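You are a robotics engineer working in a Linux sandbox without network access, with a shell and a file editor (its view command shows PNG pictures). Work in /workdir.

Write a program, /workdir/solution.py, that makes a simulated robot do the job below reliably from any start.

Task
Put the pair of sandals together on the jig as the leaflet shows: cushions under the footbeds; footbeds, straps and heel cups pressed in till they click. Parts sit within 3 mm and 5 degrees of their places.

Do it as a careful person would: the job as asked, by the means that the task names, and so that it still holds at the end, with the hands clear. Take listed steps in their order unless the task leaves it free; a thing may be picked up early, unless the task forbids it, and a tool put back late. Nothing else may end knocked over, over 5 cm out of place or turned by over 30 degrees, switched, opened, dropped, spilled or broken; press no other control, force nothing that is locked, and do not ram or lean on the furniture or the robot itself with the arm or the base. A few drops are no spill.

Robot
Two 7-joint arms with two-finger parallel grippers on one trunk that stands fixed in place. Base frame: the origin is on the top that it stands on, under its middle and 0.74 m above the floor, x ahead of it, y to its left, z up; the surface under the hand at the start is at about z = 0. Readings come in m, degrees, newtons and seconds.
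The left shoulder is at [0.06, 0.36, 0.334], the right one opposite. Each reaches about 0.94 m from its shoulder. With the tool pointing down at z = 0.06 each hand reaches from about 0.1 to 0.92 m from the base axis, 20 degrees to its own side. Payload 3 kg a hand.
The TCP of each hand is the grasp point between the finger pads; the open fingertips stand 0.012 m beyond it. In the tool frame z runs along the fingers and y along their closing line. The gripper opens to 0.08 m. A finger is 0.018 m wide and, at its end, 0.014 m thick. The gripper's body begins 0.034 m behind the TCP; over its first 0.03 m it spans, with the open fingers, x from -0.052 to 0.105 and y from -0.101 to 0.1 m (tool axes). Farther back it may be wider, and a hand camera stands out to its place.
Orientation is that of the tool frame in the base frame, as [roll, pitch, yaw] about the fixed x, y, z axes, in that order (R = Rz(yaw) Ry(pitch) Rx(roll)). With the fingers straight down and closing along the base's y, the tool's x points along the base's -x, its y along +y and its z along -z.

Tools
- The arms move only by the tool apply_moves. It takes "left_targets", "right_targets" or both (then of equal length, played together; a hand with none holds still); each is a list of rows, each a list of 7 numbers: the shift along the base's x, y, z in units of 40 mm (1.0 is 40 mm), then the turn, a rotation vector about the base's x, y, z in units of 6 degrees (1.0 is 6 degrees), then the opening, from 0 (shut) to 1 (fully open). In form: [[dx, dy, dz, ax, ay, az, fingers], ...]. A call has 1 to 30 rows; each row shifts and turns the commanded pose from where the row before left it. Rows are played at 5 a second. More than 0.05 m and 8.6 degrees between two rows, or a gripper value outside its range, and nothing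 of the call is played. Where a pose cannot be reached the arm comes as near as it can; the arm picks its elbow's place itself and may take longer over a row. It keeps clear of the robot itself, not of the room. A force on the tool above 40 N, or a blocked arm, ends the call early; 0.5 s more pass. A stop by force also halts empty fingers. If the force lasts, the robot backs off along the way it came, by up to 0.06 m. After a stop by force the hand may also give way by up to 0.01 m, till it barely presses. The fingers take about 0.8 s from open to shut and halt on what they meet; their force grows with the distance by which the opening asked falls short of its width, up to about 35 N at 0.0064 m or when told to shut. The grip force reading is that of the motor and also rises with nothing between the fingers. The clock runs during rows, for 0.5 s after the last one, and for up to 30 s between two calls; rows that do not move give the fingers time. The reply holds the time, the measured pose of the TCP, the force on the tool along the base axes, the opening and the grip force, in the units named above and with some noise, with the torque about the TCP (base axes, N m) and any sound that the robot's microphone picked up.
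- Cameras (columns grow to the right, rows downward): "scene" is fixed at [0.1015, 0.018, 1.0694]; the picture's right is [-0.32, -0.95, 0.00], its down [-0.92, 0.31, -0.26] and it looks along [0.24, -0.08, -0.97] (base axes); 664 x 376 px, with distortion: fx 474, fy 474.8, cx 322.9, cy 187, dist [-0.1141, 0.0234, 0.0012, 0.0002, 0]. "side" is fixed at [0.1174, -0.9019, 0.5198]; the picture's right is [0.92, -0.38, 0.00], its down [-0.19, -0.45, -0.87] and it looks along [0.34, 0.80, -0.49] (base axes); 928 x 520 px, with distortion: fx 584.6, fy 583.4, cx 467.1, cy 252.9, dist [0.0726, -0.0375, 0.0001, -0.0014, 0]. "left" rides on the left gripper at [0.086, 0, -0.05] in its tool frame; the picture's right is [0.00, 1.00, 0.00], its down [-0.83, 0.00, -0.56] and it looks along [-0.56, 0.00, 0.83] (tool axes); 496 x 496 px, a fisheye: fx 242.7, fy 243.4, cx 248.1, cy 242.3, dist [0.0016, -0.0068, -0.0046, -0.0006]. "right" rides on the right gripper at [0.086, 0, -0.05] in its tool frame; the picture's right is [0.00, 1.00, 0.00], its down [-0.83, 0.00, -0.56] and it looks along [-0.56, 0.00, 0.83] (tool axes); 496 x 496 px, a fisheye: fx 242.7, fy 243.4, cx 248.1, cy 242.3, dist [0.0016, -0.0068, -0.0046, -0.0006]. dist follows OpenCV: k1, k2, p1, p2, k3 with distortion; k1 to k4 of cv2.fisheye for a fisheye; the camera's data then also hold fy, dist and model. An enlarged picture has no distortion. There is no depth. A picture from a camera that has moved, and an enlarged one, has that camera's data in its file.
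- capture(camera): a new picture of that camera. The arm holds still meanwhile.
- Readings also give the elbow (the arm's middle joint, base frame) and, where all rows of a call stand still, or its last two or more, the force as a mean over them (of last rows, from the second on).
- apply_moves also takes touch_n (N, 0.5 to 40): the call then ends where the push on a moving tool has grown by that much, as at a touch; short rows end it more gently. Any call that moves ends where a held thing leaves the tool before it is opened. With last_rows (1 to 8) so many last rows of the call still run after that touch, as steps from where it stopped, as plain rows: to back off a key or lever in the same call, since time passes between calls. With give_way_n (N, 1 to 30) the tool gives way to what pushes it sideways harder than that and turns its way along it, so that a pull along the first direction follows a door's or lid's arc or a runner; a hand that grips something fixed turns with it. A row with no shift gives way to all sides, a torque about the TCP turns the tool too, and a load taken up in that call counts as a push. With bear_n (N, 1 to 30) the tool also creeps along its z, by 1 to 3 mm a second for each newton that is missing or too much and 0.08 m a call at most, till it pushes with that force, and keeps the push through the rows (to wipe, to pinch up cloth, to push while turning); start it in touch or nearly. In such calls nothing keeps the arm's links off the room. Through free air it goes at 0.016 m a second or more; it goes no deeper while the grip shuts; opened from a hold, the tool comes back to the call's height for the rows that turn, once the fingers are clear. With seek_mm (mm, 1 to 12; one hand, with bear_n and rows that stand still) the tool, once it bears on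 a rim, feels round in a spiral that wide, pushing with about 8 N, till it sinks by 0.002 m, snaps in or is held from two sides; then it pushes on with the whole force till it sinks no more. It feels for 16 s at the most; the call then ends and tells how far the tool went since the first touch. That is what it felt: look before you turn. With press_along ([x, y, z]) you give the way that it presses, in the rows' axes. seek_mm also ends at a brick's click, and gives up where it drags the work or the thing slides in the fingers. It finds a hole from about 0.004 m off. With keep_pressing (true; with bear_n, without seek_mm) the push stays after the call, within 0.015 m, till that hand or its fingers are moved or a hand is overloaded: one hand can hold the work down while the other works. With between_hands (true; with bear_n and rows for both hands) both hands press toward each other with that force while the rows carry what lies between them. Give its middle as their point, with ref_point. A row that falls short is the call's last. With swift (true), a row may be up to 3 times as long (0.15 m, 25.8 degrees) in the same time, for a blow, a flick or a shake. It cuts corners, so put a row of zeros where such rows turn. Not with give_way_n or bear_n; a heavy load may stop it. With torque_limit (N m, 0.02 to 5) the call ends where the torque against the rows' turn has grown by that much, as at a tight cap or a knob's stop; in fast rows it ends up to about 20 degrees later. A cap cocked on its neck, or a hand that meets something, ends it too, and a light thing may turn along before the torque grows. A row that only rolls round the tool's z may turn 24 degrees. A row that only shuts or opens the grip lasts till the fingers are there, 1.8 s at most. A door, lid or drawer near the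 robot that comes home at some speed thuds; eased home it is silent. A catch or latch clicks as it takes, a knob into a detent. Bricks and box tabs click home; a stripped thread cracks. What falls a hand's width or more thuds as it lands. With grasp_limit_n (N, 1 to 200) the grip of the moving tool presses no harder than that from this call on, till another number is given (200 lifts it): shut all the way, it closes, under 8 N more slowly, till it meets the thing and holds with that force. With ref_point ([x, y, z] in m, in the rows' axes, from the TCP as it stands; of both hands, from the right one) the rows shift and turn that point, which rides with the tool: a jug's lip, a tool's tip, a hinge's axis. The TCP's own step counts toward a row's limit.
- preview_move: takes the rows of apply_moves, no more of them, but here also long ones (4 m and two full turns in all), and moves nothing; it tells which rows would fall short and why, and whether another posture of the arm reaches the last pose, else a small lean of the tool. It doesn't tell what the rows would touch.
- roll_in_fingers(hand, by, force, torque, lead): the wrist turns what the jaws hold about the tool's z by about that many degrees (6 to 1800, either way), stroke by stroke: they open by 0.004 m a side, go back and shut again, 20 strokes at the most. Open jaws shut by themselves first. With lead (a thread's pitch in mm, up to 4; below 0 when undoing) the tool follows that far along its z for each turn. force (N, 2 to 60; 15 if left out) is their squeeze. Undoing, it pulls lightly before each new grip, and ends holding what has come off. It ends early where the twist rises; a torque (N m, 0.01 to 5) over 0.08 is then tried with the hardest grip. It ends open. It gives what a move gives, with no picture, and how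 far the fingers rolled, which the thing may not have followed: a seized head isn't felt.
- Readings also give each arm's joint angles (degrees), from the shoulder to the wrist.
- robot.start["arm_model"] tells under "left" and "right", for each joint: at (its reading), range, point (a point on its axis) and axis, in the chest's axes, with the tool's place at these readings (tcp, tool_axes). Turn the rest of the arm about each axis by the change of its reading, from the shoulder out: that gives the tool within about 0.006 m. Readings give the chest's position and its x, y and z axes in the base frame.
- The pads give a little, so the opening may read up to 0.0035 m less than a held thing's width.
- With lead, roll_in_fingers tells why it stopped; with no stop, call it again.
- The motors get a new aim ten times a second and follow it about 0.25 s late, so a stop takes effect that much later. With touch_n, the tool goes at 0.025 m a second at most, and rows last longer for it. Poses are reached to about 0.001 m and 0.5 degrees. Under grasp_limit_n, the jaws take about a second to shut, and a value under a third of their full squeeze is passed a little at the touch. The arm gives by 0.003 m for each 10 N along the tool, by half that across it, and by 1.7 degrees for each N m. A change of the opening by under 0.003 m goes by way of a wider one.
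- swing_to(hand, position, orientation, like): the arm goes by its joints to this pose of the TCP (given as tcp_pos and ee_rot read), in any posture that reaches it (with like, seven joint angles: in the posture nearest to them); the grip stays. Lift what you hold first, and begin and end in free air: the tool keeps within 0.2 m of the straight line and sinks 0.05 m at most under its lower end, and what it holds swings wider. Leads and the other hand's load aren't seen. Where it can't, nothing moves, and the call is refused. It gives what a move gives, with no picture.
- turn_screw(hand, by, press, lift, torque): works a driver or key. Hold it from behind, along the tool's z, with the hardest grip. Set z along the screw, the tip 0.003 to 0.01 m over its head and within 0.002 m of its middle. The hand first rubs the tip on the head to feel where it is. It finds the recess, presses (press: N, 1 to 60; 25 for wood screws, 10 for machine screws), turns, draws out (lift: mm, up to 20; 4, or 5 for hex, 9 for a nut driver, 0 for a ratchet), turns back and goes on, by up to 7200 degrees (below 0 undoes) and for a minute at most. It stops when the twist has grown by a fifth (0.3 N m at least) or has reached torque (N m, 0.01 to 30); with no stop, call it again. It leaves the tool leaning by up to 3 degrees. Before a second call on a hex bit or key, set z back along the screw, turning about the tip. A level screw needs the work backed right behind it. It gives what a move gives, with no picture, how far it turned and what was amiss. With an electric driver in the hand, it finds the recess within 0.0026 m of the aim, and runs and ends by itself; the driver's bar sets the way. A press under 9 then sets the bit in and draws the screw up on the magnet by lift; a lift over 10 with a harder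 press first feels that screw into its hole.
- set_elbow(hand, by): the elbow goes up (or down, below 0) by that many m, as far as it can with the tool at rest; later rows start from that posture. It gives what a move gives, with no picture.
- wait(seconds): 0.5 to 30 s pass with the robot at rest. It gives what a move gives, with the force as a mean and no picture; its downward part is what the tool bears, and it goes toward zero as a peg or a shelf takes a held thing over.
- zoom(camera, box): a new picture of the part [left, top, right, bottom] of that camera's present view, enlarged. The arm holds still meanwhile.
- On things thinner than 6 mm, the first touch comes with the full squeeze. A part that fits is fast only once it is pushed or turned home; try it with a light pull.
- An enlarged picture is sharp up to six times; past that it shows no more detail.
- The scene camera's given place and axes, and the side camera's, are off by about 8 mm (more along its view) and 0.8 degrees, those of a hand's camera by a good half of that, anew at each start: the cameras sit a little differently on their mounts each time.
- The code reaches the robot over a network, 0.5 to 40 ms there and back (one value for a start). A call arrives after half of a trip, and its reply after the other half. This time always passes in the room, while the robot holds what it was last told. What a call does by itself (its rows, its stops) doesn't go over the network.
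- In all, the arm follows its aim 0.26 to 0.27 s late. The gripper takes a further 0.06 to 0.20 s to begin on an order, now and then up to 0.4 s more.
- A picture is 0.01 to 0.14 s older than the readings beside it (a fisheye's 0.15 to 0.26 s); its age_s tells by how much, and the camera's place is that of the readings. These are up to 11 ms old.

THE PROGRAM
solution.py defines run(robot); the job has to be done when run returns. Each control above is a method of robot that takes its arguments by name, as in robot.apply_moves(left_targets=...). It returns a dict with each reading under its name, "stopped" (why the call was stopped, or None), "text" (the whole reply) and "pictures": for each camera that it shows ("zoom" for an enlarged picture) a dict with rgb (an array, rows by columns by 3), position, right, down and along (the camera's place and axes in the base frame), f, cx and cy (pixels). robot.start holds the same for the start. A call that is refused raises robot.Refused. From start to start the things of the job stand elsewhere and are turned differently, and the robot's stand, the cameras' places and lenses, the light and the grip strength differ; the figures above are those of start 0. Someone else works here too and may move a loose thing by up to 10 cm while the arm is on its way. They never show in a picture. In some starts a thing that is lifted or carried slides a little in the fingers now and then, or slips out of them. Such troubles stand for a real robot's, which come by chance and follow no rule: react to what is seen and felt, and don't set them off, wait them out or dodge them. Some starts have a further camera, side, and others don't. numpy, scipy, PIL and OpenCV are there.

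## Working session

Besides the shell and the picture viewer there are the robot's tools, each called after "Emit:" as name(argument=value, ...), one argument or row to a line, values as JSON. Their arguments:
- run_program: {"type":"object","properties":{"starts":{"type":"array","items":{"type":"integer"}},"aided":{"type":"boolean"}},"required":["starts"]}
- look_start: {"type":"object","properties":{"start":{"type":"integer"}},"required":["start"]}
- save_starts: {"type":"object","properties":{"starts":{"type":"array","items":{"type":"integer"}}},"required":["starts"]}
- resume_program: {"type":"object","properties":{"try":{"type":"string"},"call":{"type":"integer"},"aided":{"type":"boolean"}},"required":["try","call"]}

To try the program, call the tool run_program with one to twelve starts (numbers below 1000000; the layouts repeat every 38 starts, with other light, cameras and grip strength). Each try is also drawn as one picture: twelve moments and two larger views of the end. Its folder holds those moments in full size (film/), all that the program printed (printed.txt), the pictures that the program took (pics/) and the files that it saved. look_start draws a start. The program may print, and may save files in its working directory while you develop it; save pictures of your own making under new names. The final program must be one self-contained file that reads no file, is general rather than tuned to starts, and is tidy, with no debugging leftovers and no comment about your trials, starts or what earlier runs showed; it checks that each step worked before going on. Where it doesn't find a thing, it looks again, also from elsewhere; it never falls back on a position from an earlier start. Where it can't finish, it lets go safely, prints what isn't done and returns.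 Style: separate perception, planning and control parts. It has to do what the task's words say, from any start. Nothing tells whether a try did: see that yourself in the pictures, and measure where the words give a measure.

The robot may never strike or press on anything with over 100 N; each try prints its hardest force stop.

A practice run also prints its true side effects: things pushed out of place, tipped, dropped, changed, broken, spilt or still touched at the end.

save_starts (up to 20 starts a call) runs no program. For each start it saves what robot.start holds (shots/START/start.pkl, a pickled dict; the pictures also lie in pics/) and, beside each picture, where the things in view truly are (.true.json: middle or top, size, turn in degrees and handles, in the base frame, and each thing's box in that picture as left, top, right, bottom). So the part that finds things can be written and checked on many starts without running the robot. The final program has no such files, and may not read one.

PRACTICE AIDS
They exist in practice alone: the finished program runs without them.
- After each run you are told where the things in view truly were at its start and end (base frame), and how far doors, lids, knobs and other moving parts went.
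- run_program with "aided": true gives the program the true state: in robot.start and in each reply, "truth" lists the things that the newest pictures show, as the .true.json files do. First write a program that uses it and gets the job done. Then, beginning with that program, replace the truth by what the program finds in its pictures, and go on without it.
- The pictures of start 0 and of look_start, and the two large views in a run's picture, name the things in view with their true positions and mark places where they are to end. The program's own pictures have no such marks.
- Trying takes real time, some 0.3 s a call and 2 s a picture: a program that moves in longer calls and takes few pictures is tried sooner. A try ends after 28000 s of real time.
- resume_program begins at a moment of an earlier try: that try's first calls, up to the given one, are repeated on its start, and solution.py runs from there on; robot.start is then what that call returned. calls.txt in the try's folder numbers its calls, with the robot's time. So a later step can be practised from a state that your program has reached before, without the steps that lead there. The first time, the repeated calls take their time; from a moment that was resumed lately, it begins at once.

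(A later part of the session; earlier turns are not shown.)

```bash
cd /workdir/dev; cat src/40_kin* src/45_plan*
```

```text
# ======================================================================================================================
# Planning
# ======================================================================================================================


class Terrain:
    """A height map of all that a hand has to keep clear of."""
    CELL = 2 * MM
    CORNER = np.array([-0.3, -1.15])
    SIZE = np.array([650, 1150])

    def __init__(self, points):
        self.height = np.zeros(self.SIZE, np.float32)
        np.maximum.at(self.height, self.cells(points), points[:, 2])
        self._grown = {}

    @classmethod
    def cells(cls, points):
        index = np.clip(((points[..., :2] - cls.CORNER) / cls.CELL).astype(int), 0, cls.SIZE - 1)
        return index[..., 0], index[..., 1]

    def grown(self, margin):
        if margin not in self._grown:
            cells = round(margin / self.CELL)
            square = round(0.45 * cells)
            height = cv2.dilate(self.height, np.ones((2 * square + 1,) * 2, np.uint8))
            cross = cv2.getStructuringElement(cv2.MORPH_CROSS, (3, 3))
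            self._grown[margin] = cv2.dilate(height, cross, iterations=cells - square)
        return self._grown[margin]

    def headroom(self, points, margin):
        """How far each point is above the highest thing within a margin around it."""
        return points[..., 2] - self.grown(margin)[self.cells(points)]


class Chain:
    """The kinematics of one arm, and balls that cover its links."""
    UPPER, BEND, FORE, WRIST, HAND = 0.316, 0.0825, 0.384, 0.088, 0.207
    LINKS = ((2, (0, 0, 0)), (1, (0, 0, 0)), (2, (0, 0, UPPER)), (1, (BEND, 0, 0)), (2, (-BEND, 0, FORE)),
             (1, (0, 0, 0)), (2, (-WRIST, 0, HAND)))
    # Each ball: the joint that carries it, its place in that joint's frame and its radius, in mm.
    BALLS = np.array([
        (1, 0, 77, 0, 65), (1, 0, -77, 0, 65), (1, 0, 0, 0, 62), (1, 0, 0, 110, 60), (1, 0, 0, 210, 60),
        (3, 0, 50, 0, 62), (3, 0, -50, 0, 62), (3, -82, 0, 90, 60), (3, -82, 0, 180, 58),
        (4, 0, 75, -100, 35), (4, 0, -75, -100, 35), (4, 0, 75, 0, 52), (4, 0, -75, 0, 52), (5, 0, 0, 0, 50),
        (6, 0, 0, -225, 46), (6, 0, 0, -180, 46), (6, 0, 0, -130, 46), (6, -62, 0, -125, 27),
        (6, 0, 66, -70, 40), (6, 0, -66, -70, 40), (6, -12, 0, -68, 42), (6, 88, 0, -65, 24),
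        (6, 0, 35, -15, 14), (6, 0, -35, -15, 14)])
    RADII = BALLS[:, 4] * MM
    SHOULDER, BEYOND_SHOULDER, BEYOND_ELBOW = slice(0, 3), slice(5, 17), slice(11, None)
    COLUMN = MM * np.array([(0, 0, -90, 57), (0, 0, -150, 57), (0, 0, -210, 58), (0, 0, -280, 62), (-75, 0, -285, 72)])

    def __init__(self, model, chest):
        self.shoulder = np.add(model["point"][0], chest)
        sense = np.sign(model["axis"][0][2])
        self.signs = np.array([sense, 1, sense, 1, sense, 1, sense])
        self.limits = np.sort(np.radians(model["range"]) * self.signs[:, None], axis=1)
        self.column = self.COLUMN + np.append(self.shoulder, 0)

    def joints(self, postures):
        """The places and the axes of all joints' frames; the last one is the tool's."""
        postures = np.atleast_2d(postures)
        places, axes = [], []
        place, rotation = np.tile(self.shoulder, (len(postures), 1)), np.eye(3)
        for (axis, offset), angle in zip(self.LINKS, postures.T):
            place, rotation = place + rotation @ np.array(offset, float), rotation @ turn(axis, angle)
            places.append(place)
            axes.append(rotation)
        return np.stack(places, 1), np.stack(axes, 1)

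    def tool(self, posture):
        places, axes = self.joints(posture)
        return frame(places[0, -1], axes[0, -1])

    def balls(self, postures):
        places, axes = self.joints(postures)
        joint = self.BALLS[:, 0]
        return places[:, joint] + np.einsum("nkij,kj->nki", axes[:, joint], self.BALLS[:, 1:4] * MM)

    def postures(self, tool):
        """All postures that give a tool pose, in closed form for each of many angles of the last joint."""
        q7 = np.arange(*self.limits[6], 3 * DEG)
        hand = tool[:3, :3] @ turn(2, -q7)
        wrist = carry(tool, (0, 0, -self.HAND)) + self.WRIST * hand[:, :, 0]
        back = np.einsum("nji,nj->ni", hand, self.shoulder - wrist)
        upper, fore = np.hypot(self.BEND, self.UPPER), np.hypot(self.BEND, self.FORE)
        found = []
        with np.errstate(invalid="ignore", divide="ignore"):
            q4 = (np.arctan(self.BEND / self.UPPER) + np.arctan(self.BEND / self.FORE)
                  + np.arccos((dot(back, back) - upper ** 2 - fore ** 2) / (2 * upper * fore)))
            folded = -(np.array([-self.BEND, 0, self.FORE]) + turn(1, -q4) @ np.array([self.BEND, 0, self.UPPER]))
            for wrist_side, shoulder_side in product((1, -1), repeat=2):
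                q6 = (wrist_side * np.arccos(folded[:, 2] / np.hypot(back[:, 0], back[:, 2]))
                      - np.arctan2(back[:, 0], back[:, 2]))
                rolled = np.einsum("nij,nj->ni", turn(1, q6), back)
                q5 = np.arctan2(0, folded[:, 0]) - np.arctan2(rolled[:, 1], rolled[:, 0])
                arm = hand @ turn(1, -q6) @ turn(2, -q5) @ turn(1, -q4)
                q1 = np.arctan2(shoulder_side * arm[:, 1, 2], shoulder_side * arm[:, 0, 2])
                q2 = shoulder_side * np.arccos(arm[:, 2, 2].clip(-1, 1))
                q3 = np.arctan2(shoulder_side * arm[:, 2, 1], -shoulder_side * arm[:, 2, 0])
                q5, q6 = (np.array([q5, q6]) + np.pi) % (2 * np.pi) - np.pi
                found.append(np.c_[q1, q2, q3, q4, q5, q6, q7])
            found = np.concatenate(found)
            return found[(self.slack(found) > 2 * DEG).all(1)]

    def slack(self, postures):
        """How far each joint is from the nearer of its ends."""
        return np.minimum(postures - self.limits[:, 0], self.limits[:, 1] - postures)


def gap(centres, radii, other_centres, other_radii):
    """The least distance between two sets of balls, for each of many arrangements."""
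    apart = length(centres[..., :, None, :] - other_centres[..., None, :, :])
    return (apart - radii[:, None] - other_radii).min((-1, -2))


def travel(a, b):
    """A measure of the time that it takes to go between postures."""
    change = np.abs(a - b)
    return change.max(-1) + 0.2 * change.sum(-1)


class Pilot:
    """Finds postures and ways for one arm, clear of the terrain, the camera's pole and both arms."""
    POLE = np.array([(0, 0, height, 0.045) for height in np.arange(0.03, 1.1, 0.06)])
    HAND_SKIN = thinned(np.concatenate([finger_skin(0), finger_skin(0.04), finger_skin(WIDEST), PALM_SKIN]), 0.014)

    def __init__(self, chain, terrain, other_chain, other_posture):
        self.chain, self.terrain = chain, terrain
        other_arm = np.c_[other_chain.balls(other_posture)[0], Chain.RADII + 0.02]
        self.fixtures = np.concatenate([self.POLE, other_chain.column, other_arm])

    def body_gap(self, postures, margin=0.006):
        """The least distance from the robot's own body, or nothing where the arm meets the terrain."""
        balls, radii, column = self.chain.balls(postures), Chain.RADII, self.chain.column
        near, far, links = Chain.SHOULDER, Chain.BEYOND_ELBOW, Chain.BEYOND_SHOULDER
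        least = np.min([gap(balls[:, far], radii[far], balls[:, near], radii[near]),
                        gap(balls[:, far], radii[far], column[:, :3], column[:, 3]),
                        gap(balls[:, 5:], radii[5:], self.fixtures[:, :3], self.fixtures[:, 3])], axis=0)
        return np.where((self.terrain.headroom(balls[:, links], 0.054 + 2 * margin) > radii[links]).all(1), least, 0)

    def rated_postures(self, tool):
        """The usable postures for a tool pose, and how awkward each is."""
        postures = self.chain.postures(tool)
        if not len(postures):
            return postures, np.zeros(0)
        elbow = self.chain.joints(postures)[0][:, 3, 2]
        cost = ((4 / (self.chain.slack(postures) / DEG + 1)).sum(1) + 5 * (elbow.max() - elbow)
                + np.abs(postures) @ (0, 0, 0.12, 0, 0.3, 0, 0))
        best = np.argsort(cost)[:90]
        room = self.body_gap(postures[best])
        usable = room > 0.012
        return postures[best][usable], cost[best][usable] + 2 * np.clip(1 - room[usable] / 0.05, 0, 1) ** 2

    def entry(self, low, high):
        """The postures at the high pose from which the tool can go straight to the low one, with their costs."""
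        shift, _ = difference(low, high)
        steps = max(1, round(length(shift) / 0.04))
        postures, cost = self.rated_postures(low)
        for step in range(1, steps + 1):
            if not len(postures):
                break
            above, above_cost = self.rated_postures(frame(shift * step / steps) @ low)
            jump = (np.abs(above[:, None] - postures) * (0.4, 1, 0.4, 1, 1, 1, 1)).max(-1)
            cost = np.where(jump < 22 * DEG, np.maximum(above_cost[:, None], cost), np.inf).min(1) + 0.05 * above_cost
            postures, cost = above[np.isfinite(cost)], cost[np.isfinite(cost)]
        return postures, cost

    def leg_is_clear(self, start, end, skin, margin):
        postures = np.linspace(start, end, int(np.abs(end - start) @ (22, 26, 14, 20, 8, 10, 4)) + 3)[1:]
        places, axes = self.chain.joints(postures)
        tcp, origin = places[:, -1], self.chain.tool(start)[:3, 3]
        straight = np.linspace(origin, tcp[-1], len(tcp) + 1)[1:]
        if length(tcp - straight).max() > 0.15 or tcp[:, 2].min() < min(origin[2], tcp[-1, 2]) - 0.035:
            return False
        points = skin @ axes[:, -1].transpose(0, 2, 1) + tcp[:, None]
        return self.terrain.headroom(points, margin).min() > margin and self.body_gap(postures, margin).min() > 0.008

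    def waypoints(self, start, end, random):
        """Postures through which a way may lead: above both ends, between them and scattered around."""
        found = []
        for posture in (start, end):
            tool = self.chain.tool(posture)
            outward = unit((tool[:3, 3] - self.chain.shoulder) * (1, 1, 0))
            for up, out in ((0.03, 0), (0.06, 0), (0.12, 0), (0.02, 0.06), (0.06, -0.08)):
                options = self.chain.postures(frame(out * outward) @ raised(tool, up))
                if len(options):
                    found.append(options[travel(options, posture).argmin()])
        lift = DEG * np.array([0, -10, 0, -14, 0, 0, 0])
        found += [start + share * (end - start) + up * lift for share in (0.25, 0.5, 0.75) for up in (0, 0.5, 1, 2)]
        found += [start + random.random() * (end - start) + random.uniform(0, 3) * lift + random.normal(0, 0.3, 7)
                  for _ in range(30)]
        return np.clip(found, self.chain.limits[:, 0] + 5 * DEG, self.chain.limits[:, 1] - 5 * DEG)

    def way(self, start, end, load, random, direct=True):
        """The postures to swing through, with the points of a load given in the tool frame; None if there is no way."""
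        skin = np.concatenate([self.HAND_SKIN, load])
        if direct and self.leg_is_clear(start, end, skin, 0.018):
            return [end]
        for margin in (0.018, 0.012, 0.006):
            nodes = np.array([start, end] + [posture for posture in self.waypoints(start, end, random)
                                             if self.leg_is_clear(posture, posture, skin, margin)])
            costs = travel(nodes[:, None], nodes) + 0.4
            costs[0, 1] *= direct
            checked = set()
            while len(checked) < 250:
                before = dijkstra(costs, indices=0, return_predecessors=True)[1]
                if before[1] < 0:
                    break
                route = [1]
                while route[0]:
                    route.insert(0, before[route[0]])
                legs = list(zip(route, route[1:]))
                for a, b in set(legs) - checked:
                    checked.add((a, b))
                    costs[a, b] *= self.leg_is_clear(nodes[a], nodes[b], skin, margin)
                if all(costs[leg] for leg in legs):
                    return list(nodes[route[1:]])
        return None


PARKED = DEG * np.array([0, -25, 0, 100, 0, 105, 0])
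# A stop of the hand: the tool's pose, how far the fingers may open there, how far above it the swings begin and end,
# the postures for that upper pose with their costs, and the cost of the whole.
Stop = namedtuple("Stop", "tool opening lift postures costs cost")
# A transfer of a part, held by one of its holds, from where it lies to a goal pose.
Transfer = namedtuple("Transfer", "cost hand part hold pick place goal")


def other_hand(hand):
    return HANDS[hand == HANDS[0]]


def cheapest(options):
    return min(filter(None, options), key=lambda option: option.cost, default=None)


class Planner:
    """Plans where a hand takes, puts and looks at things, with the other arm parked and some things left out."""
    TILTS = DEG * np.array([0, 14, -14, 23, -23, 28, -28, 32, -32, 40, -40, 48, -48, 56, -56])
    SPARES = ((14 * MM, 0), (10 * MM, 0.3), (7 * MM, 1.5))
    STEEPEST = 66 * DEG

    def __init__(self, chains, scene, *left_out):
        self.scene, self.things = scene, scene.others(*left_out)
        self.terrain = Terrain(scene.points(*left_out))
        self.pilots = {hand: Pilot(chains[hand], self.terrain, chains[other_hand(hand)], PARKED) for hand in HANDS}
        self._entries = {}

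    def room(self, tool, width, leeway=0):
        """The opening with which the hand fits at a pose, and a cost for how tight it is; None where it doesn't fit."""
        palm = carry(tool, PALM_SKIN)
        if lean(tool @ frame(rotation=DOWN)) > self.STEEPEST or self.terrain.headroom(palm, 4 * MM).min() < 2.5 * MM - leeway:
            return None
        tight = 0.5 * sum(self.terrain.headroom(palm, margin).min() < 4 * MM for margin in (8 * MM, 12 * MM, 18 * MM))
        for spare, cost in self.SPARES:
            opening = min(width + spare, WIDEST)
            fingers = carry(tool, np.concatenate([finger_skin(opening), finger_skin(width + 5 * MM)]))
            if self.terrain.headroom(fingers, 2 * MM).min() > MM - leeway:
                return opening, cost + tight
        return None

    def stop(self, hand, tool, part, width):
        """How a hand gets to a pose at which it holds a part; None where it can't."""
        room = self.room(tool, width)
        if room is None:
            return None
        skin, hand_skin = part.sparse_skin, carry(tool, Pilot.HAND_SKIN)
        depth = max(skin[:, 2].max() - hand_skin[:, 2].min(), -self.terrain.headroom(np.r_[skin, hand_skin], 18 * MM).min())
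        lift = np.clip(depth + 26 * MM, 0.05, 0.14)
        key = (hand, *np.round(tool[:3, 3] / 0.004), *np.round(tool[:3, :2].ravel(), 1))
        if key not in self._entries:
            self._entries[key] = self.pilots[hand].entry(tool, raised(tool, lift))
        postures, costs = self._entries[key]
        if not len(postures):
            return None
        hidden = 1 - in_sight(skin + 15 * MM * Z, carry(tool, CAMERA_MOUNT[:3, 3]) + 15 * MM * Z, self.things).mean()
        return Stop(tool, room[0], lift, postures, costs, room[1] + costs.min() + 2 * hidden)

    def grasp(self, part, hold, axis, tilt, goals):
        """The lowest tool pose for a hold that fits around the part, where it lies and at one of the goals at least."""
        point, width = carry(part.pose, np.multiply(hold.point, MM)), hold.width * MM
        down = unit(axis * axis[2] - Z)
        rotation = np.transpose([np.cross(axis, down), axis, down]) @ turn(1, tilt)
        boxes = np.concatenate([PALM_BOXES + (0, 0, 2.5 * MM), hand_boxes(min(width + 8 * MM, WIDEST))[len(PALM_BOXES):]])
        for rise in np.arange(hold.rise, min(11.6 / np.cos(tilt), 9 / abs(np.sin(tilt) + 1e-9)), 0.7):
            tool = frame(point - rise * MM * down, rotation)
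            if self.room(tool, width) and any(self.room(goal @ inverse(part.pose) @ tool, width) for goal in goals):
                skin = carry(inverse(tool), part.skin)
                if not any(np.less(*crossing(skin, skin - 0.2 * rotation[2], *box)).any() for box in boxes):
                    return tool
        return None

    def transfer(self, part, goals, failed=()):
        """The easiest transfer of a part to one of the goal poses, unlike those that failed; None if there is none."""
        best = None
        options = [(hold.cost + 4.5 * abs(tilt), hold, tilt) for hold in part.kind.holds for tilt in self.TILTS]
        for cost, hold, tilt in sorted(options, key=lambda option: option[0]):
            if best and cost + 1.5 > best.cost:
                break
            count = max(2, part.kind.turns)
            for axis in part.pose[:3, :3] @ turn(2, 2 * np.pi * np.arange(count) / count) @ hold.axis:
                tool = self.grasp(part, hold, axis, tilt, goals) if abs(axis[2]) < 0.7 else None
                for hand in HANDS if tool is not None else ():
                    pick = self.stop(hand, tool, part, hold.width * MM)
                    again = 3 * sum(old.part is part and old.hand == hand and length(difference(old.pick.tool, tool)[1]) < 0.2
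                                    for old in failed)
                    if pick is None or (best and cost + again + pick.cost + 0.7 > best.cost):
                        continue
                    for goal in goals:
                        place = self.stop(hand, goal @ inverse(part.pose) @ tool, Thing(part.kind, goal), hold.width * MM)
                        if place:
                            total = cost + again + pick.cost + place.cost + 3 * (1 + place.tool[2, 2])
                            best = cheapest([best, Transfer(total, hand, part, hold, pick, place, goal)])
        return best

    def to_seat(self, part, seat, failed=()):
        return self.transfer(part, twins(part.kind, raised(seat, part.kind.drop * MM)), failed)

    def free_places(self, kind, rest):
        """Poses on bare table, well clear of all else: for each of some spots in easy reach, a list of turns."""
        jig, bare = self.scene.all_of(JIG)[0].middle, cKDTree(self.scene.bare)
        spots = lattice(np.arange(0.2, 0.62, 0.02), jig[1] + np.arange(-0.5, 0.5, 0.02), [0])
        reach = np.min([length((spots - pilot.chain.shoulder)[:, :2]) for pilot in self.pilots.values()], axis=0)
        crowd = sum(-self.terrain.headroom(spots, margin) for margin in (0.03, 0.06, 0.12, 0.18))
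        used = []
        for spot in spots[np.argsort(np.abs(reach - 0.45) + 0.3 * length(spots - jig) + 2 * crowd)]:
            if len(used) < 12 and all(length(spot - other) > 0.05 for other in used):
                poses = [frame(spot, rotation) @ rest for rotation in turn(2, np.arange(12) * 30 * DEG)]
                shadows = [Thing(kind, pose).sparse_skin * (1, 1, 0) for pose in poses]
                poses = [pose for pose, shadow in zip(poses, shadows) if self.terrain.headroom(shadow, 18 * MM).min() == 0
                         and bare.query(shadow + 15 * MM * unit(shadow - spot))[0].max() < 5 * MM]
                if poses:
                    used.append(spot)
                    yield poses

    def relay(self, part, seat, failed=()):
        """A transfer to a free place from which the part can go to its seat, or else lies nearer to upright."""
        poses = rests(part.kind)
        tipped = lean(part.pose) > 45 * DEG
        for rest in [poses[0]] + [pose for pose in poses[1:] if lean(pose) < lean(part.pose) - 30 * DEG]:
            for goals in self.free_places(part.kind, rest):
                first = self.transfer(part, [raised(goal, 3 * MM * tipped) for goal in goals], failed)
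                if first and (rest is not poses[0] or seat is None or self.to_seat(Thing(part.kind, first.goal), seat)):
                    return first
        return None

    def outlook(self, hand, point, distance, earlier=()):
        """Postures, with their costs, from which a hand's camera sees a point, unlike the earlier tool poses."""
        def traits(tool):
            lens = carry(tool, CAMERA_MOUNT[:3, 3])
            return np.r_[tool[:3, 0], 2 * unit(point - lens) @ tool[:3, :3], 2 * unit(point - lens)]

        options, pilot, known = [], self.pilots[hand], [traits(tool) for tool in earlier]
        for bearing, slant, yaw, pitch in DEG * lattice(range(0, 360, 45), (10, 25, 38), range(0, 360, 45), (0, 25)):
            sight, rotation = turn(2, bearing) @ turn(1, slant) @ Z, turn(2, yaw) @ DOWN @ turn(1, pitch)
            tool = frame(point + distance * sight - rotation @ CAMERA_MOUNT[:3, 3], rotation)
            aside, below, _ = -sight @ rotation @ CAMERA_MOUNT[:3, :3]
            if np.hypot(aside, below + 0.2) < 0.36:
                novelty = min((length(traits(tool) - other) for other in known), default=0)
                options.append((abs(slant - 25 * DEG) + 0.3 * pitch - novelty, tool, sight))
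        found = []
        for cost, tool, sight in sorted(options, key=lambda option: option[0]):
            ray = point + np.linspace(0.1, distance, 12)[:, None] * sight
            if min(self.terrain.headroom(carry(tool, Pilot.HAND_SKIN), 0.03).min() - 0.03,
                   self.terrain.headroom(ray, 18 * MM).min()) > 0:
                postures, costs = pilot.rated_postures(tool)
                if len(postures) and gap(ray, np.zeros(len(ray)), pilot.chain.column[:, :3], pilot.chain.column[:, 3]) > 0:
                    found.append((postures, costs + 3 * cost))
            if len(found) == 6:
                break
        return tuple(map(np.concatenate, zip(*found))) or (np.zeros((0, 7)), np.zeros(0))

    def station(self, hand, y):
        """Postures, with their costs, from which a hand's camera looks down on a strip of the table."""
        rotation = turn(2, -np.sign(self.pilots[hand].chain.shoulder[1]) * 90 * DEG) @ DOWN @ turn(1, 20 * DEG)
        return self.pilots[hand].rated_postures(frame((0.42, y, 0.5) - rotation @ CAMERA_MOUNT[:3, 3], rotation))
```

```bash
cd /workdir/dev; cat src/60_control* src/80_job*
```

```text
# ======================================================================================================================
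# Control
# ======================================================================================================================


class Setback(Exception):
    """A step didn't go as planned."""


class Body:
    """The robot, its latest readings and the sounds that it has heard."""

    def __init__(self, robot):
        self.robot, self.readings, self.sounds, self.rested = robot, robot.start, [], True

    def call(self, control, **arguments):
        """Runs a control that gives readings, and tells why it was stopped, if it was."""
        try:
            self.readings = getattr(self.robot, control)(**arguments)
        except self.robot.Refused as refusal:
            raise Setback(f"the robot refused a move ({refusal})") from refusal
        self.sounds += [line for line in self.readings["text"].splitlines() if line.startswith("heard")]
        self.rested = control == "wait"
        return self.readings["stopped"]

    def rest(self):
        """Lets the arms come to rest, so that a picture, which is a little older than the readings, agrees with them."""
        if not self.rested:
            self.call("wait", seconds=0.5)

    def heard(self, sound):
        return sum(line.count(sound) for line in self.sounds)


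class Arm:
    """One arm with its gripper and its camera."""
    ROW_SHIFT, ROW_TURN = 40 * MM, 6 * DEG

    def __init__(self, body, hand):
        start = body.robot.start
        self.body, self.hand, self.eye = body, hand, Eye()
        self.chain = Chain(start["arm_model"][hand], start["chest position"])
        self.finder = View(start["pictures"][hand], self.eye, self.tool, self.opening)
        self.fingers = 1.0

    def reading(self, name):
        return self.body.readings[f"{self.hand}_{name}"]

    @property
    def tool(self):
        return frame(self.reading("tcp_pos"), Rotation.from_euler("xyz", self.reading("ee_rot"), degrees=True).as_matrix())

    @property
    def posture(self):
        return np.radians(self.reading("joint angles")) * self.chain.signs

    @property
    def opening(self):
        return self.reading("opening")

    @property
    def touches(self):
        return length(self.reading("wrist_force")) > 4.5

    def rows(self, shift=np.zeros(3), spin=np.zeros(3), count=1):
        return [[*(shift / count / self.ROW_SHIFT).tolist(), *(spin / count / self.ROW_TURN).tolist(), self.fingers]] * count

    def play(self, rows, **options):
        return self.body.call("apply_moves", **{f"{self.hand}_targets": rows}, **options)

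    def move(self, target, step=25 * MM, **options):
        """Goes straight to a pose, by so much a row."""
        shift, spin = difference(self.tool, target)
        count = int(max(length(shift) / step, length(spin) / self.ROW_TURN)) + 1
        return self.play(self.rows(shift, spin, min(count, 30)), **options)

    def plunge(self, entry, depth, force):
        """Goes to a pose in one row, which strays the least, and then slowly further down till it touches."""
        rows = self.rows(*difference(self.tool, entry)) + self.rows(-depth * Z, count=1 + int(depth / (1.5 * MM)))
        return self.play(rows, touch_n=force)

    def settle(self, target, tolerance):
        """Corrects what a move has left over, till the tool is within a tolerance of a pose or touches something."""
        for _ in range(8):
            shift, spin = difference(self.tool, target)
            if self.touches or (length(shift * (1, 1, 0.4)) < tolerance and length(spin) < 0.5 * DEG):
                return
            self.move(target, 12 * MM)
        if length(difference(self.tool, target)[0]) > 2.5 * MM:
            raise Setback("the arm falls short of a pose")

    def swing(self, posture):
        tool = self.chain.tool(posture)
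        angles = Rotation.from_matrix(tool[:3, :3]).as_euler("xyz", degrees=True)
        return self.body.call("swing_to", hand=self.hand, position=tool[:3, 3].tolist(), orientation=angles.tolist(),
                              like=np.degrees(posture * self.chain.signs).tolist())

    def grip(self, opening):
        if abs(opening / WIDEST - self.fingers) > 0.01:
            self.fingers = float(np.clip(opening / WIDEST, 0, 1))
            self.play(self.rows())

    def bear_down(self, force, rows, **options):
        return self.play(self.rows(count=rows), bear_n=force, press_along=[0, 0, -1], **options)

    def shows(self, points):
        self.finder.tool, self.finder.opening = self.tool, self.opening
        return self.finder.shows(points)

    def view(self, thing=None, margin=10 * MM):
        """A new picture, enlarged on a thing and a margin around it if one is given."""
        self.body.rest()
        box = np.r_[0, 0, self.finder.size]
        if thing is not None and self.shows(thing.sparse_skin).any():
            points = thing.sparse_skin[self.shows(thing.sparse_skin)]
            pixels = self.finder.project(np.concatenate([points + margin * way for way in (X, -X, Y, -Y, Z, -Z)]))
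            box = np.r_[np.maximum(pixels.min(0) - 6, 0), np.minimum(pixels.max(0) + 6, self.finder.size)]
        if length(box[2:] - box[:2]) > 400:
            picture = self.body.robot.capture(camera=self.hand)["pictures"][self.hand]
        else:
            picture = self.body.robot.zoom(camera=self.hand, box=box.astype(int).tolist())["pictures"]["zoom"]
        return View(picture, self.eye, self.tool, self.opening)


# What a hand holds: the part, the hold that it has on it, and the part's pose in the tool frame.
Load = namedtuple("Load", "part hold pose")


class Mover:
    """Moves one arm at a time along planned ways, with the other one parked, and keeps track of what it holds."""

    def __init__(self, robot, scene):
        self.body, self.scene = Body(robot), scene
        self.arms = {hand: Arm(self.body, hand) for hand in HANDS}
        self.chains = {hand: arm.chain for hand, arm in self.arms.items()}
        self.arm, self.load, self.random = self.arms[HANDS[0]], None, np.random.default_rng(0)

    def planner(self, *left_out):
        return Planner(self.chains, self.scene, *left_out)

    def take_turn(self, hand):
        if hand != self.arm.hand:
            self.park()
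            self.arm = self.arms[hand]

    def park(self):
        if travel(self.arm.posture, PARKED) > 0.3:
            self.go(PARKED[None], np.zeros(1))

    def go(self, postures, costs):
        """Swings to the best of some postures that there is a way to."""
        arm, other = self.arm, self.arms[other_hand(self.arm.hand)]
        held = [self.load.part] if self.load else []
        pilot = Pilot(arm.chain, Terrain(self.scene.points(*held)), other.chain, other.posture)
        skin = carry(self.load.pose, held[0].kind.shape.sparse_skin) if held else np.zeros((0, 3))
        costs, direct = costs + 0.25 * travel(postures, arm.posture), True
        for _ in range(4 if len(postures) else 0):
            end = postures[costs.argmin()]
            way = pilot.way(arm.posture, end, skin, self.random, direct)
            try:
                stopped = next(filter(None, map(arm.swing, way or ())), None)
            except Setback:
                way, stopped, direct = None, None, False
            self.check_load()
            if stopped:
                raise Setback(f"a swing ended early ({stopped})")
            if way:
                return
            costs = costs + 0.7 * (travel(postures, end) < 1)
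        raise Setback("there is no way to a pose")

    def rise(self, height):
        self.arm.move(raised(self.arm.tool, height))
        self.check_load()

    def check_load(self):
        """Brings the held part's pose up to date, and notices if it has left the fingers."""
        if self.load:
            part, hold, pose = self.load
            part.pose = self.arm.tool @ pose
            if self.arm.opening < 0.4 * hold.width * MM - MM or "left the tool" in (self.body.readings["stopped"] or ""):
                self.load = None
                raise Lost(part, "slipped out of the fingers")


class Lost(Setback):
    """A part isn't where it was believed to be."""

    def __init__(self, part, how):
        super().__init__(f"the {part.kind.name} {how}")
        self.part = part


class Job:
    """Goes through the leaflet's steps, checking each and trying again where one goes wrong."""
    TRIES = 9
    PECKS = ((0, 0), (0.7, 0), (-0.7, 0), (0, 0.7), (0, -0.7), (1.5, 0), (-1.5, 0), (2.3, 0), (-2.3, 0))

    def __init__(self, robot):
        self.scene = Scene()
        self.mover = Mover(robot, self.scene)
        self.scout = Scout(self.mover, self.scene)
        self.done, self.failed = [], []

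    def work(self):
        self.mover.take_turn(HANDS[1])
        self.mover.park()
        self.scout.get_bearings()
        for kind, side in STEPS:
            self.step(kind, side)
            self.done.append((kind, side))

    def step(self, kind, side):
        trouble = None
        for _ in range(self.TRIES):
            try:
                if trouble:
                    self.recover(trouble)
                trouble = None
                if self.mount(kind, side):
                    return
            except Setback as setback:
                print(f"{kind.name}: {setback}")
                trouble = setback
        raise Setback(f"the {kind.name} couldn't be put in")

    def recover(self, trouble):
        if self.mover.load:
            self.put_aside()
        if isinstance(trouble, Lost):
            self.scout.find_again(trouble.part)

    def mount(self, kind, side):
        """Brings a part into its seat, or else to a place from which that is easier; tells whether it sits."""
        if not self.scene.loose(kind):
            self.scout.survey([kind])
        base, parts = self.scene.base_for(kind, side), self.scene.loose(kind)
        planners = [self.mover.planner(part) for part in parts]
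        for plan in (Planner.to_seat, Planner.relay):
            transfer = cheapest(plan(planner, part, seat_on(base, kind), self.failed) for planner, part in zip(planners, parts))
            if transfer:
                self.failed.append(transfer)
                self.pick(transfer)
                if plan is Planner.relay:
                    self.set_down(transfer.goal)
                    return False
                self.insert(base, transfer.goal)
                return True
        raise Setback("none was found that a hand can take")

    def pick(self, transfer):
        mover, part, width = self.mover, transfer.part, transfer.hold.width * MM
        in_hand = inverse(transfer.pick.tool) @ part.pose
        mover.take_turn(transfer.hand)
        arm = mover.arm
        mover.go(transfer.pick.postures, transfer.pick.costs)
        arm.grip(transfer.pick.opening)
        if not self.scout.track(part):
            self.failed.pop()
            raise Lost(part, "isn't where it was")
        self.scout.glance()
        room = mover.planner(part).room(part.pose @ inverse(in_hand), width, leeway=0.7 * MM)
        if room is None:
            raise Setback("there is no room for the hand")
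        arm.grip(room[0])
        try:
            arm.settle(raised(part.pose @ inverse(in_hand), transfer.pick.lift), 1.5 * MM)
            arm.move(raised(part.pose @ inverse(in_hand), 20 * MM), 12 * MM)
            if not self.scout.track(part, reach=3 * MM):
                raise Lost(part, "isn't where it was")
            if arm.move(part.pose @ inverse(in_hand), 5 * MM, touch_n=6) and length(difference(arm.tool @ in_hand, part.pose)[0]) > 2.5 * MM:
                raise Setback("the hand met something on its way down")
            arm.settle(part.pose @ inverse(in_hand), 0.7 * MM)
            arm.grip(0)
            if not -4.5 * MM < arm.opening - width < 3 * MM:
                raise Lost(part, "isn't between the fingers as it should be")
        except Setback:
            arm.grip(room[0])
            mover.rise(transfer.pick.lift + transfer.pick.tool[2, 3] - arm.tool[2, 3])
            raise
        in_hand[[0, 2], 3] = (inverse(arm.tool) @ part.pose)[[0, 2], 3]
        mover.load = Load(part, transfer.hold, in_hand)
        mover.rise(transfer.pick.lift)
        self.scout.measure_load()

    def hover(self, goal):
        """Carries the held part to above a goal; gives the hand's stop there."""
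        mover = self.mover
        part, hold, in_hand = mover.load
        stop = mover.planner(part).stop(mover.arm.hand, raised(goal, 2 * MM) @ inverse(in_hand), Thing(part.kind, goal), hold.width * MM)
        if stop is None:
            raise Setback("as it sits in the fingers it can't be put down there")
        mover.go(stop.postures, stop.costs)
        self.scout.measure_load()
        return stop

    def insert(self, base, goal):
        mover, arm, part = self.mover, self.mover.arm, self.mover.load.part
        kind = part.kind
        on_base = inverse(base.pose) @ goal
        stop = self.hover(goal)

        def tool_at(height):
            return raised(base.pose @ on_base, height) @ inverse(mover.load.pose)

        self.scout.track(base, play(2, 2, 0.5, 0, 0, 1.5), 3 * MM)
        rim, clicks = (kind.lead - kind.drop) * MM, mover.body.heard("snap")
        arm.settle(tool_at(stop.lift), 2 * MM)
        for ahead, aside in self.PECKS:
            arm.move(tool_at(rim + 5 * MM), 12 * MM)
            self.scout.measure_load()
            self.scout.track(base, play(0.7, 0.7, 0.3, 0, 0, 0.4), 1.5 * MM)
            offset = frame(MM * (aside * arm.tool[:3, 1] + ahead * np.cross(Z, arm.tool[:3, 1])))
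            arm.settle(offset @ tool_at(rim + 2 * MM), 0.55 * MM)
            arm.plunge(offset @ tool_at(rim - 2 * MM), rim + 2 * MM, 5)
            height = arm.tool[2, 3] - tool_at(0)[2, 3]
            tips = carry(arm.tool, finger_skin(arm.opening))[:, 2].min() - base.pose[2, 3] - SOLE_TOP * MM
            sunk = min(height + MM, tips - 0.7 * MM) < 0 if kind.drop else height < 2 * MM
            if sunk and kind.clicks and mover.body.heard("snap") == clicks:
                arm.bear_down(14, 8)
            if mover.body.heard("snap") > clicks or (sunk and not kind.clicks):
                break
            mover.check_load()
        else:
            mover.rise(stop.lift)
            raise Setback("it doesn't go into its place")
        seat = raised(base.pose @ on_base, -kind.drop * MM)
        near = self.release(stop)
        part.pose = seat
        if not self.scout.track(part, play(2, 2, 2, 2, 2, 2), 3 * MM, [near]):
            raise Lost(part, "isn't in its place")
        shift, angle = deviation(kind, part.pose, seat)
        if shift > 2.5 * MM or angle > 4 * DEG:
            raise Setback("it doesn't sit right")
        part.base = base

    def release(self, stop):
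        self.mover.check_load()
        part, self.mover.load = self.mover.load.part, None
        self.mover.arm.grip(stop.opening)
        view = self.mover.arm.view(part)
        self.mover.rise(stop.lift)
        return view

    def set_down(self, goal):
        mover, arm, part = self.mover, self.mover.arm, self.mover.load.part
        stop = self.hover(goal)
        arm.move(raised(goal, 10 * MM) @ inverse(mover.load.pose), 12 * MM)
        self.scout.measure_load()
        arm.move(raised(goal, -4 * MM) @ inverse(mover.load.pose), 2 * MM, touch_n=4)
        self.release(stop)
        part.pose = raised(part.pose, -part.skin[:, 2].min())
        if not self.scout.track(part):
            raise Lost(part, "didn't stay where it was put")

    def put_aside(self):
        """Lays the held part on a free place of the table."""
        part, hold, in_hand = self.mover.load
        planner = self.mover.planner(part)
        for rest in rests(part.kind):
            for goals in planner.free_places(part.kind, rest):
                stops = [planner.stop(self.mover.arm.hand, raised(goal, 2 * MM) @ inverse(in_hand), Thing(part.kind, goal),
                                      hold.width * MM) for goal in goals]
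                if any(stops):
                    return self.set_down(raised(cheapest(stops).tool, -2 * MM) @ in_hand)
        raise Setback(f"there is no free place for the {part.kind.name}")

    def wind_up(self):
        """Lets go of what is still held, takes the hand clear and tells what isn't done."""
        with suppress(Setback):
            if self.mover.load:
                self.put_aside()
        with suppress(Setback):
            self.mover.park()
        names = {side: name for name, side in SIDES.items()}
        left_over = [f"{kind.name} ({names[side]} sandal)" for kind, side in STEPS[len(self.done):]]
        print("Not done: " + ", ".join(left_over) if left_over else "Both sandals are together.")


def run(robot):
    job = Job(robot)
    try:
        job.work()
    except Setback as setback:
        print(f"Giving up: {setback}")
    job.wind_up()
```

```bash
cd /workdir/dev; cat src/70_scout* hooks.py
```

```text
# ======================================================================================================================
# The job
# ======================================================================================================================


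def merit(match):
    """How convincing a match is, or nothing where it doesn't show the part."""
    return match.edges + 0.5 * match.colour if match.edges > 0.5 and match.colour > 0.55 and match.sight > 0.4 else 0


class Scout:
    """Takes the cameras around and keeps the scene up to date with what they show."""
    STRIPS = (-0.2, -0.4, 0.0, -0.6, 0.2, -0.8, 0.4, -1.0, 0.6, 0.8, 1.0)
    AROUND_JIG = 0.55

    def __init__(self, mover, scene):
        self.mover, self.scene = mover, scene
        self.outlooks = []

    def go_to_strip(self, y):
        hand = "left" if y > 0.05 else "right"
        self.mover.take_turn(hand)
        self.mover.arm.grip(WIDEST)
        self.mover.go(*self.mover.planner().station(hand, y))
        return (-0.04, y - 0.14, 0), (0.76, y + 0.14, 0)

    def go_to_outlook(self, point, distance, hands=HANDS):
        """Brings a camera to bear on a point, from another side than the last times."""
        planner = self.mover.planner()
        for hand in sorted(hands, key=lambda name: name != self.mover.arm.hand):
            postures, costs = planner.outlook(hand, point, distance, self.outlooks[-4:])
            if len(postures):
                self.mover.take_turn(hand)
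                self.mover.arm.grip(WIDEST)
                self.mover.go(postures, costs)
                self.outlooks.append(self.mover.arm.tool)
                return
        raise Setback("no camera can be brought to a place")

    def strips(self):
        """The strips of the table that are worth a look: all of them till the jig is found, then those around it."""
        for jig in self.scene.all_of(JIG):
            return sorted(y for y in self.STRIPS if abs(y - jig.middle[1]) < self.AROUND_JIG)
        return self.STRIPS

    def get_bearings(self):
        """Finds the jig, learns how the cameras sit, maps all that stands around and finds the parts."""
        taken, self.scene.obstacles = {}, back_wall(self.scene.obstacles)
        while ahead := [y for y in self.strips() if y not in taken]:
            area, arm = self.go_to_strip(ahead[0]), self.mover.arm
            views = taken[ahead[0]] = [arm.view()]
            arm.eye.cast = colour_cast([first for first, *_ in taken.values() if first.eye is arm.eye])
            if self.scene.lacking(JIG):
                self.discover(views[0], [JIG], *area, loose=play(8, 8, 8, 0, 0, 8))
            for shift in ((-0.04, 0, 0), (0.04, -0.04 * np.sign(ahead[0] - arm.chain.shoulder[1]), 0)):
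                arm.move(frame(shift) @ arm.tool)
                views.append(arm.view())
        if self.scene.lacking(JIG):
            raise Setback("the jig wasn't found")
        self.map_obstacles(taken.values())
        for hand in HANDS:
            self.calibrate(hand)
        self.map_obstacles(taken.values())
        self.survey(KINDS)

    def map_obstacles(self, groups):
        points = standing(np.concatenate([relief(views) for views in groups]))
        for chain in self.mover.chains.values():
            points = points[(length((points - chain.shoulder)[:, :2]) > 0.12) | (points[:, 2] < 0.06)]
        self.scene.obstacles = np.concatenate([points, back_wall(points)])
        self.scene.bare = np.concatenate([bare_table(views[0]) for views in groups])
        for thing in self.scene.things:
            self.account_for(thing)

    def account_for(self, thing):
        """Takes a thing's own points out of the obstacles."""
        scene, skin = self.scene, thing.skin
        near = cKDTree(skin[:, :2]).query(scene.obstacles[:, :2], distance_upper_bound=16 * MM)[0] < np.inf
        scene.obstacles = scene.obstacles[~near | (scene.obstacles[:, 2] > skin[:, 2].max() + 0.04)]
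        scene.bare = np.concatenate([scene.bare, thinned(skin * (1, 1, 0), 4 * MM)])

    def calibrate(self, hand):
        """Learns how a camera sits on its hand, from pictures of the jig from several sides."""
        jig, views = self.scene.all_of(JIG)[0], []
        for distance in (0.3, 0.27, 0.36, 0.27, 0.3):
            self.go_to_outlook(jig.middle, distance, [hand])
            views.append(self.mover.arm.view(jig))
        match = align(views, jig, [], play(10, 10, 0.3, 0, 0, 3), 14 * MM, mount_play=play(6, 6, 6, 0.7, 0.7, 0.7))
        if match.edges < 0.4:
            raise Setback("the jig's pictures don't agree with each other")
        jig.pose = match.pose

    def survey(self, kinds):
        """Looks for parts all around the jig, and from lower down and other sides if some are still missing."""
        for y in self.strips():
            area = self.go_to_strip(y)
            self.discover(self.mover.arm.view(), kinds, *area)
        for y, x in product(self.strips(), (0.12, 0.4, 0.62)):
            missing = [kind for kind in kinds if self.scene.lacking(kind)]
            if missing:
                with suppress(Setback):
                    self.search_near(np.array([x, y, 0]), missing)

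    def search_near(self, point, kinds, floors=(0,)):
        self.go_to_outlook(point, 0.3)
        self.discover(self.mover.arm.view(), kinds, point - 0.18, point + 0.18, floors)

    def discover(self, view, kinds, low, high, floors=(0,), loose=play(5, 5, 0.5, 0, 0, 8)):
        """Searches an area of a picture for things not yet known, and checks each find in an enlarged picture."""
        search = Search(view, low, high)
        for kind in kinds:
            tried = []
            for score, pose in search.proposals(kind, floors):
                guess = Thing(kind, pose)
                if score < 0.55 or len(tried) == 3 or any(length(guess.middle - place) < 0.03 for place in tried):
                    continue
                if self.has_room(guess):
                    tried.append(guess.middle)
                    self.examine(guess, floors, loose)

    def has_room(self, thing):
        known = Terrain(np.concatenate([np.zeros((0, 3))] + [other.skin for other in self.scene.things]))
        core = carry(thing.pose, thing.kind.shape.core)
        return (known.headroom(core, 2 * MM) < np.minimum(core[:, 2], -MM)).mean() < 0.2

    def examine(self, guess, floors, loose):
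        search = Search(self.mover.arm.view(guess, 20 * MM), guess.middle, guess.middle)
        rivals = next((pair.values() for pair in (SOLES, FOOTBEDS) if guess.kind in pair.values()), [guess.kind])
        found = [Thing(kind, match.pose, merit(match) - 0.05 * (lean(match.pose) > 0.5)) for kind in rivals
                 for match in search.matches(kind, self.scene.things, floors, loose) if merit(match)]
        best = max(filter(self.has_room, found), key=lambda thing: thing.merit, default=None)
        if best:
            best.pose[2, 3] *= best.kind is not JIG
            self.scene.add(best)
            if best in self.scene.things:
                self.account_for(best)

    def track(self, thing, loose=play(4, 4, 0.5, 0, 0, 6), reach=5 * MM, earlier=()):
        """Measures a thing anew in an enlarged picture, and any earlier ones; tells whether it was seen there."""
        match = align([self.mover.arm.view(thing), *earlier], thing, self.scene.others(thing), loose, reach)
        if match.edges < 0.42:
            return False
        self.scene.move(thing, match.pose)
        return True

    def glance(self):
        """Checks that the loose parts near the hand still lie where they did, and finds those that don't."""
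        view = self.mover.arm.view()
        for part in self.scene.loose(*KINDS):
            if length(part.middle - view.tool[:3, 3]) < 0.25 and not (self.mover.load and part is self.mover.load.part):
                match = align([view], part, self.scene.others(part), play(3, 3, 0, 0, 0, 4), 3 * MM)
                if match.sight > 0.6 and match.edges < 0.35 and not self.track(part):
                    self.scene.things.remove(part)
                    self.discover(view, [part.kind], part.middle - 0.14, part.middle + 0.14)

    def find_again(self, part):
        """Searches around the place where a part was lost, from one side after the other."""
        self.scene.things = self.scene.others(part)
        floors = MM * np.array([0, JIG_TOP, JIG_TOP + SOLE_TOP, JIG_TOP + SOLE_TOP + 8])
        for _ in range(3):
            if self.scene.lacking(part.kind):
                self.search_near(part.middle * (1, 1, 0), [part.kind], floors)

    def measure_load(self):
        """Measures how the held part sits in the fingers: nearly as before, unless it has clearly slid."""
        mover = self.mover
        mover.body.rest()
        mover.check_load()
        part, hold, _ = mover.load
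        view, others = mover.arm.view(part), self.scene.others(part)
        pivot = frame(carry(part.pose, np.multiply(hold.point, MM)), view.tool[:3, :3])
        match = align([view], part, others, play(0.4, 0.3, 0.4, 0.4, 1.5, 1), MM, pivot)
        for down, reach in MM * np.array([(0, 3), (0, 8), (5, 3)]):
            slid = align([view], Thing(part.kind, raised(part.pose, -down)), others, play(3, 0.5, 3, 1, 7, 2), reach, pivot)
            if slid.edges > match.edges + 0.04:
                match = slid
        if match.edges < 0.35:
            raise Setback(f"the {part.kind.name} can't be made out in the fingers")
        part.pose = match.pose
        mover.load = mover.load._replace(pose=inverse(view.tool) @ match.pose)


# ---- development hooks (not part of the final program) ----
import os, pickle, time, traceback, json
np.set_printoptions(precision=2,suppress=True,linewidth=220)
_LOG=open('dev.txt','w',buffering=1); _N=[0]; _J=[None]; _TRUTH=[None]; _T0=time.time()
def _log(*a):
    t=_J[0].mover.body.readings['time'] if _J[0] else 0
    print(f'{t:7.1f}',*a,file=_LOG)
def _e(a,b):
    s,r=difference(b,a); return np.r_[s/MM,r/DEG].round(1)
def _overlay(v,t,others,text):
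    im=v.rgb[...,::-1].copy()
    for p,c in ((t[0],None),):
        tr=_trace(v,p,others,max(.5*MM,1.3*v.pixel_size(p.middle)))
        met=(tr.strengths*np.exp(-.5*(tr.distances/max(.8*MM,1.3*v.pixel_size(p.middle)))**2)).max(1,initial=0)
        for u,m in zip(v.project(tr.points),met): cv2.circle(im,tuple(int(round(a)) for a in u),1,(0,255,0) if m>.35 else (0,0,255),-1)
    cv2.putText(im,text,(3,14),0,.45,(0,0,0),3);cv2.putText(im,text,(3,14),0,.45,(0,255,255),1)
    return im
_trace=trace_edges; _align=align
def _true(kind,pose):
    if not _TRUTH[0]: return ''
    m=Thing(kind,pose).middle; L=[t for t in _TRUTH[0] if t['name'].replace('sandal ','')==kind.name]
    if not L: return ''
    t=min(L,key=lambda t:length(m-t['centre'])); per=360/kind.turns
    dy=(np.degrees(np.arctan2(pose[1,0],pose[0,0]))-t['yaw']-(90 if kind is JIG else 0)+per/2)%per-per/2
    return f"TRUE-err {((m-t['centre'])/MM).round(1)} yaw {dy*(kind.turns<3):.1f} tilt {lean(pose)/DEG:.1f}/{t['tilt']}"
def align(views,thing,others,loose,reach,pivot=None,**k):
    import sys
    who=sys._getframe(1).f_code.co_name; corr=views[0].eye.correction
    m=_align(views,thing,others,loose,reach,pivot,**k)
    if who in('matches','<listcomp>','<genexpr>','glance'): return m
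    if who=='measure_load':
        _ML.append((views,thing if len(_ML) else Thing(thing.kind,thing.pose),others,loose,reach,pivot,m))
        if len(_ML)<4: return m
        best=0
        for i in range(4):
            if _ML[i][-1].edges>_ML[best][-1].edges+.04: best=i
        _rec(who+'*'*best,corr,*_ML[0][:-1],_ML[best][-1],k); _ML.clear(); return m
    return _rec(who,corr,views,thing,others,loose,reach,pivot,m,k)
_ML=[]
def _rec(who,corr,views,thing,others,loose,reach,pivot,m,k):
    _N[0]+=1; v=views[0]
    _log(f'  #{_N[0]} {who} {thing.kind.name} e{m.edges:.2f} c{m.colour:.2f} s{m.sight:.2f} d',_e(m.pose,thing.pose),_true(thing.kind,m.pose), _e(v.eye.correction,np.eye(4)) if k else '')
    os.makedirs('fits',exist_ok=True)
    try: cv2.imwrite(f'fits/{_N[0]}.jpg',_overlay(v,[Thing(thing.kind,m.pose)],others,f'{_N[0]} {who} {thing.kind.name} {m.edges:.2f}'),[1,85])
    except Exception as e: _log('overlay',e)
    pickle.dump(dict(who=who,views=[x.no for x in views],corr=corr,cast=v.eye.cast,kind=thing.kind.name,pose=thing.pose,others=[(o.kind.name,o.pose) for o in others],loose=loose,reach=reach,pivot=pivot,out=tuple(m),truth=_TRUTH[0]),open('fits.pkl','ab'))
    return m
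_view=Arm.view; _V=[0]
def _v(self,*a,**k):
    v=_view(self,*a,**k); _V[0]+=1; v.no=_V[0]
    d={k:x for k,x in v.__dict__.items() if k not in('eye','rgb')}; d['jpg']=cv2.imencode('.jpg',v.rgb[...,::-1],[1,96,cv2.IMWRITE_JPEG_SAMPLING_FACTOR,cv2.IMWRITE_JPEG_SAMPLING_FACTOR_444])[1]; d['hand']=self.hand; d['corr']=v.eye.correction; d['cast']=v.eye.cast; d['time']=self.body.readings['time']
    pickle.dump(d,open('views.pkl','ab')); return v
Arm.view=_v
def _wrap(cls,name,fmt=lambda *a,**k:'',post=None):
    f=getattr(cls,name,None)
    if f is None: return
    def g(self,*a,**k):
        _log(name,fmt(*a,**k))
        try: r=f(self,*a,**k)
        except Setback as s:
            if not hasattr(s,'seen'): s.seen=1; _log('SETBACK in',name,':',s)
            raise
        if post: post(self,r)
        return r
    setattr(cls,name,g)
def _dump(tag):
    j=_J[0]; sc=j.scene
    pickle.dump(dict(things=[(t.kind.name,t.pose,t.merit,None if t.base is None else sc.things.index(t.base)) for t in sc.things],obstacles=sc.obstacles.astype(np.float16),bare=sc.bare.astype(np.float16),eyes={h:(a.eye.correction,a.eye.cast) for h,a in j.mover.arms.items()},model=_START['arm_model'],chest=_START['chest position']),open(f'scene_{tag}.pkl','wb'))
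def _post_bear(self,r):
    for t in self.scene.things: _log('   found',t.kind.name,t.middle.round(3),round(t.merit,2),'lean',round(lean(t.pose)/DEG))
    _dump('0')
_wrap(Scout,'get_bearings',post=_post_bear)
for _n in ('survey','find_again','search_near','calibrate'): _wrap(Scout,_n)
_wrap(Job,'step',lambda k,s:f'======== {k.name} {s} real {time.time()-_T0:.0f} cpu {time.process_time():.0f}')
_wrap(Job,'pick',lambda t:f'{t.hand} {t.part.kind.name} at {t.part.middle.round(3)} hold {t.hold.point} tilt {lean(t.pick.tool@frame(rotation=DOWN))/DEG:.0f} cost {t.cost:.1f} lift {t.pick.lift:.3f}')
for _n in ('insert','set_down','put_aside','release','wind_up','press_home','inspect'): _wrap(Job,_n)
_call=Body.call
def _c(self,control,**k):
    try: r=_call(self,control,**k)
    except Setback as s: _log('    REFUSED',control,k.get('position'),np.round(k.get('like',0)),s); raise
    R=self.readings; extra=[x for x in R['text'].split('\n') if not x.startswith(('left_','left joints','right_','right joints','chest','time','stopped','truth','stops so far'))]
    h=_J[0].mover.arm.hand
    if control!='wait' or r or extra:
        rows=k.get(h+'_targets'); d=f"{len(rows)}x {(np.sum(rows,0)[:3]*40).round(1)} f{rows[-1][6]*80:.0f}" if rows else ''
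        _log('   ',control[:5],d,{a:b for a,b in k.items() if a.endswith(('_n','_mm'))} or '',R[h+'_tcp_pos'],'F',R[h+'_wrist_force'],'op',R[h+'_opening'],(r or '').replace('stopped in ','').replace('the force on the tool changed by as much as was asked','TOUCH').split('; the comm')[0][:150],[e[:110] for e in extra] or '',np.round(R[h+'_joint angles']) if control=='swing_to' else '')
    return r
Body.call=_c
_run=run
def run(robot):
    global _START
    _START=robot.start
    class Proxy:
        def __getattr__(self,n):
            f=getattr(robot,n)
            if n in('start','Refused'): return f
            def g(**k):
                r=f(**k)
                if 'truth' in r: _TRUTH[0]=r['truth']
                return r
            return g
    init=Job.__init__
    def _i(self,r): init(self,r); _J[0]=self
    Job.__init__=_i
    try: _run(Proxy())
    except Exception: traceback.print_exc(file=_LOG); print(traceback.format_exc()[-900:])
    _dump('end'); _log('END real',round(time.time()-_T0),'cpu',round(time.process_time()))
```

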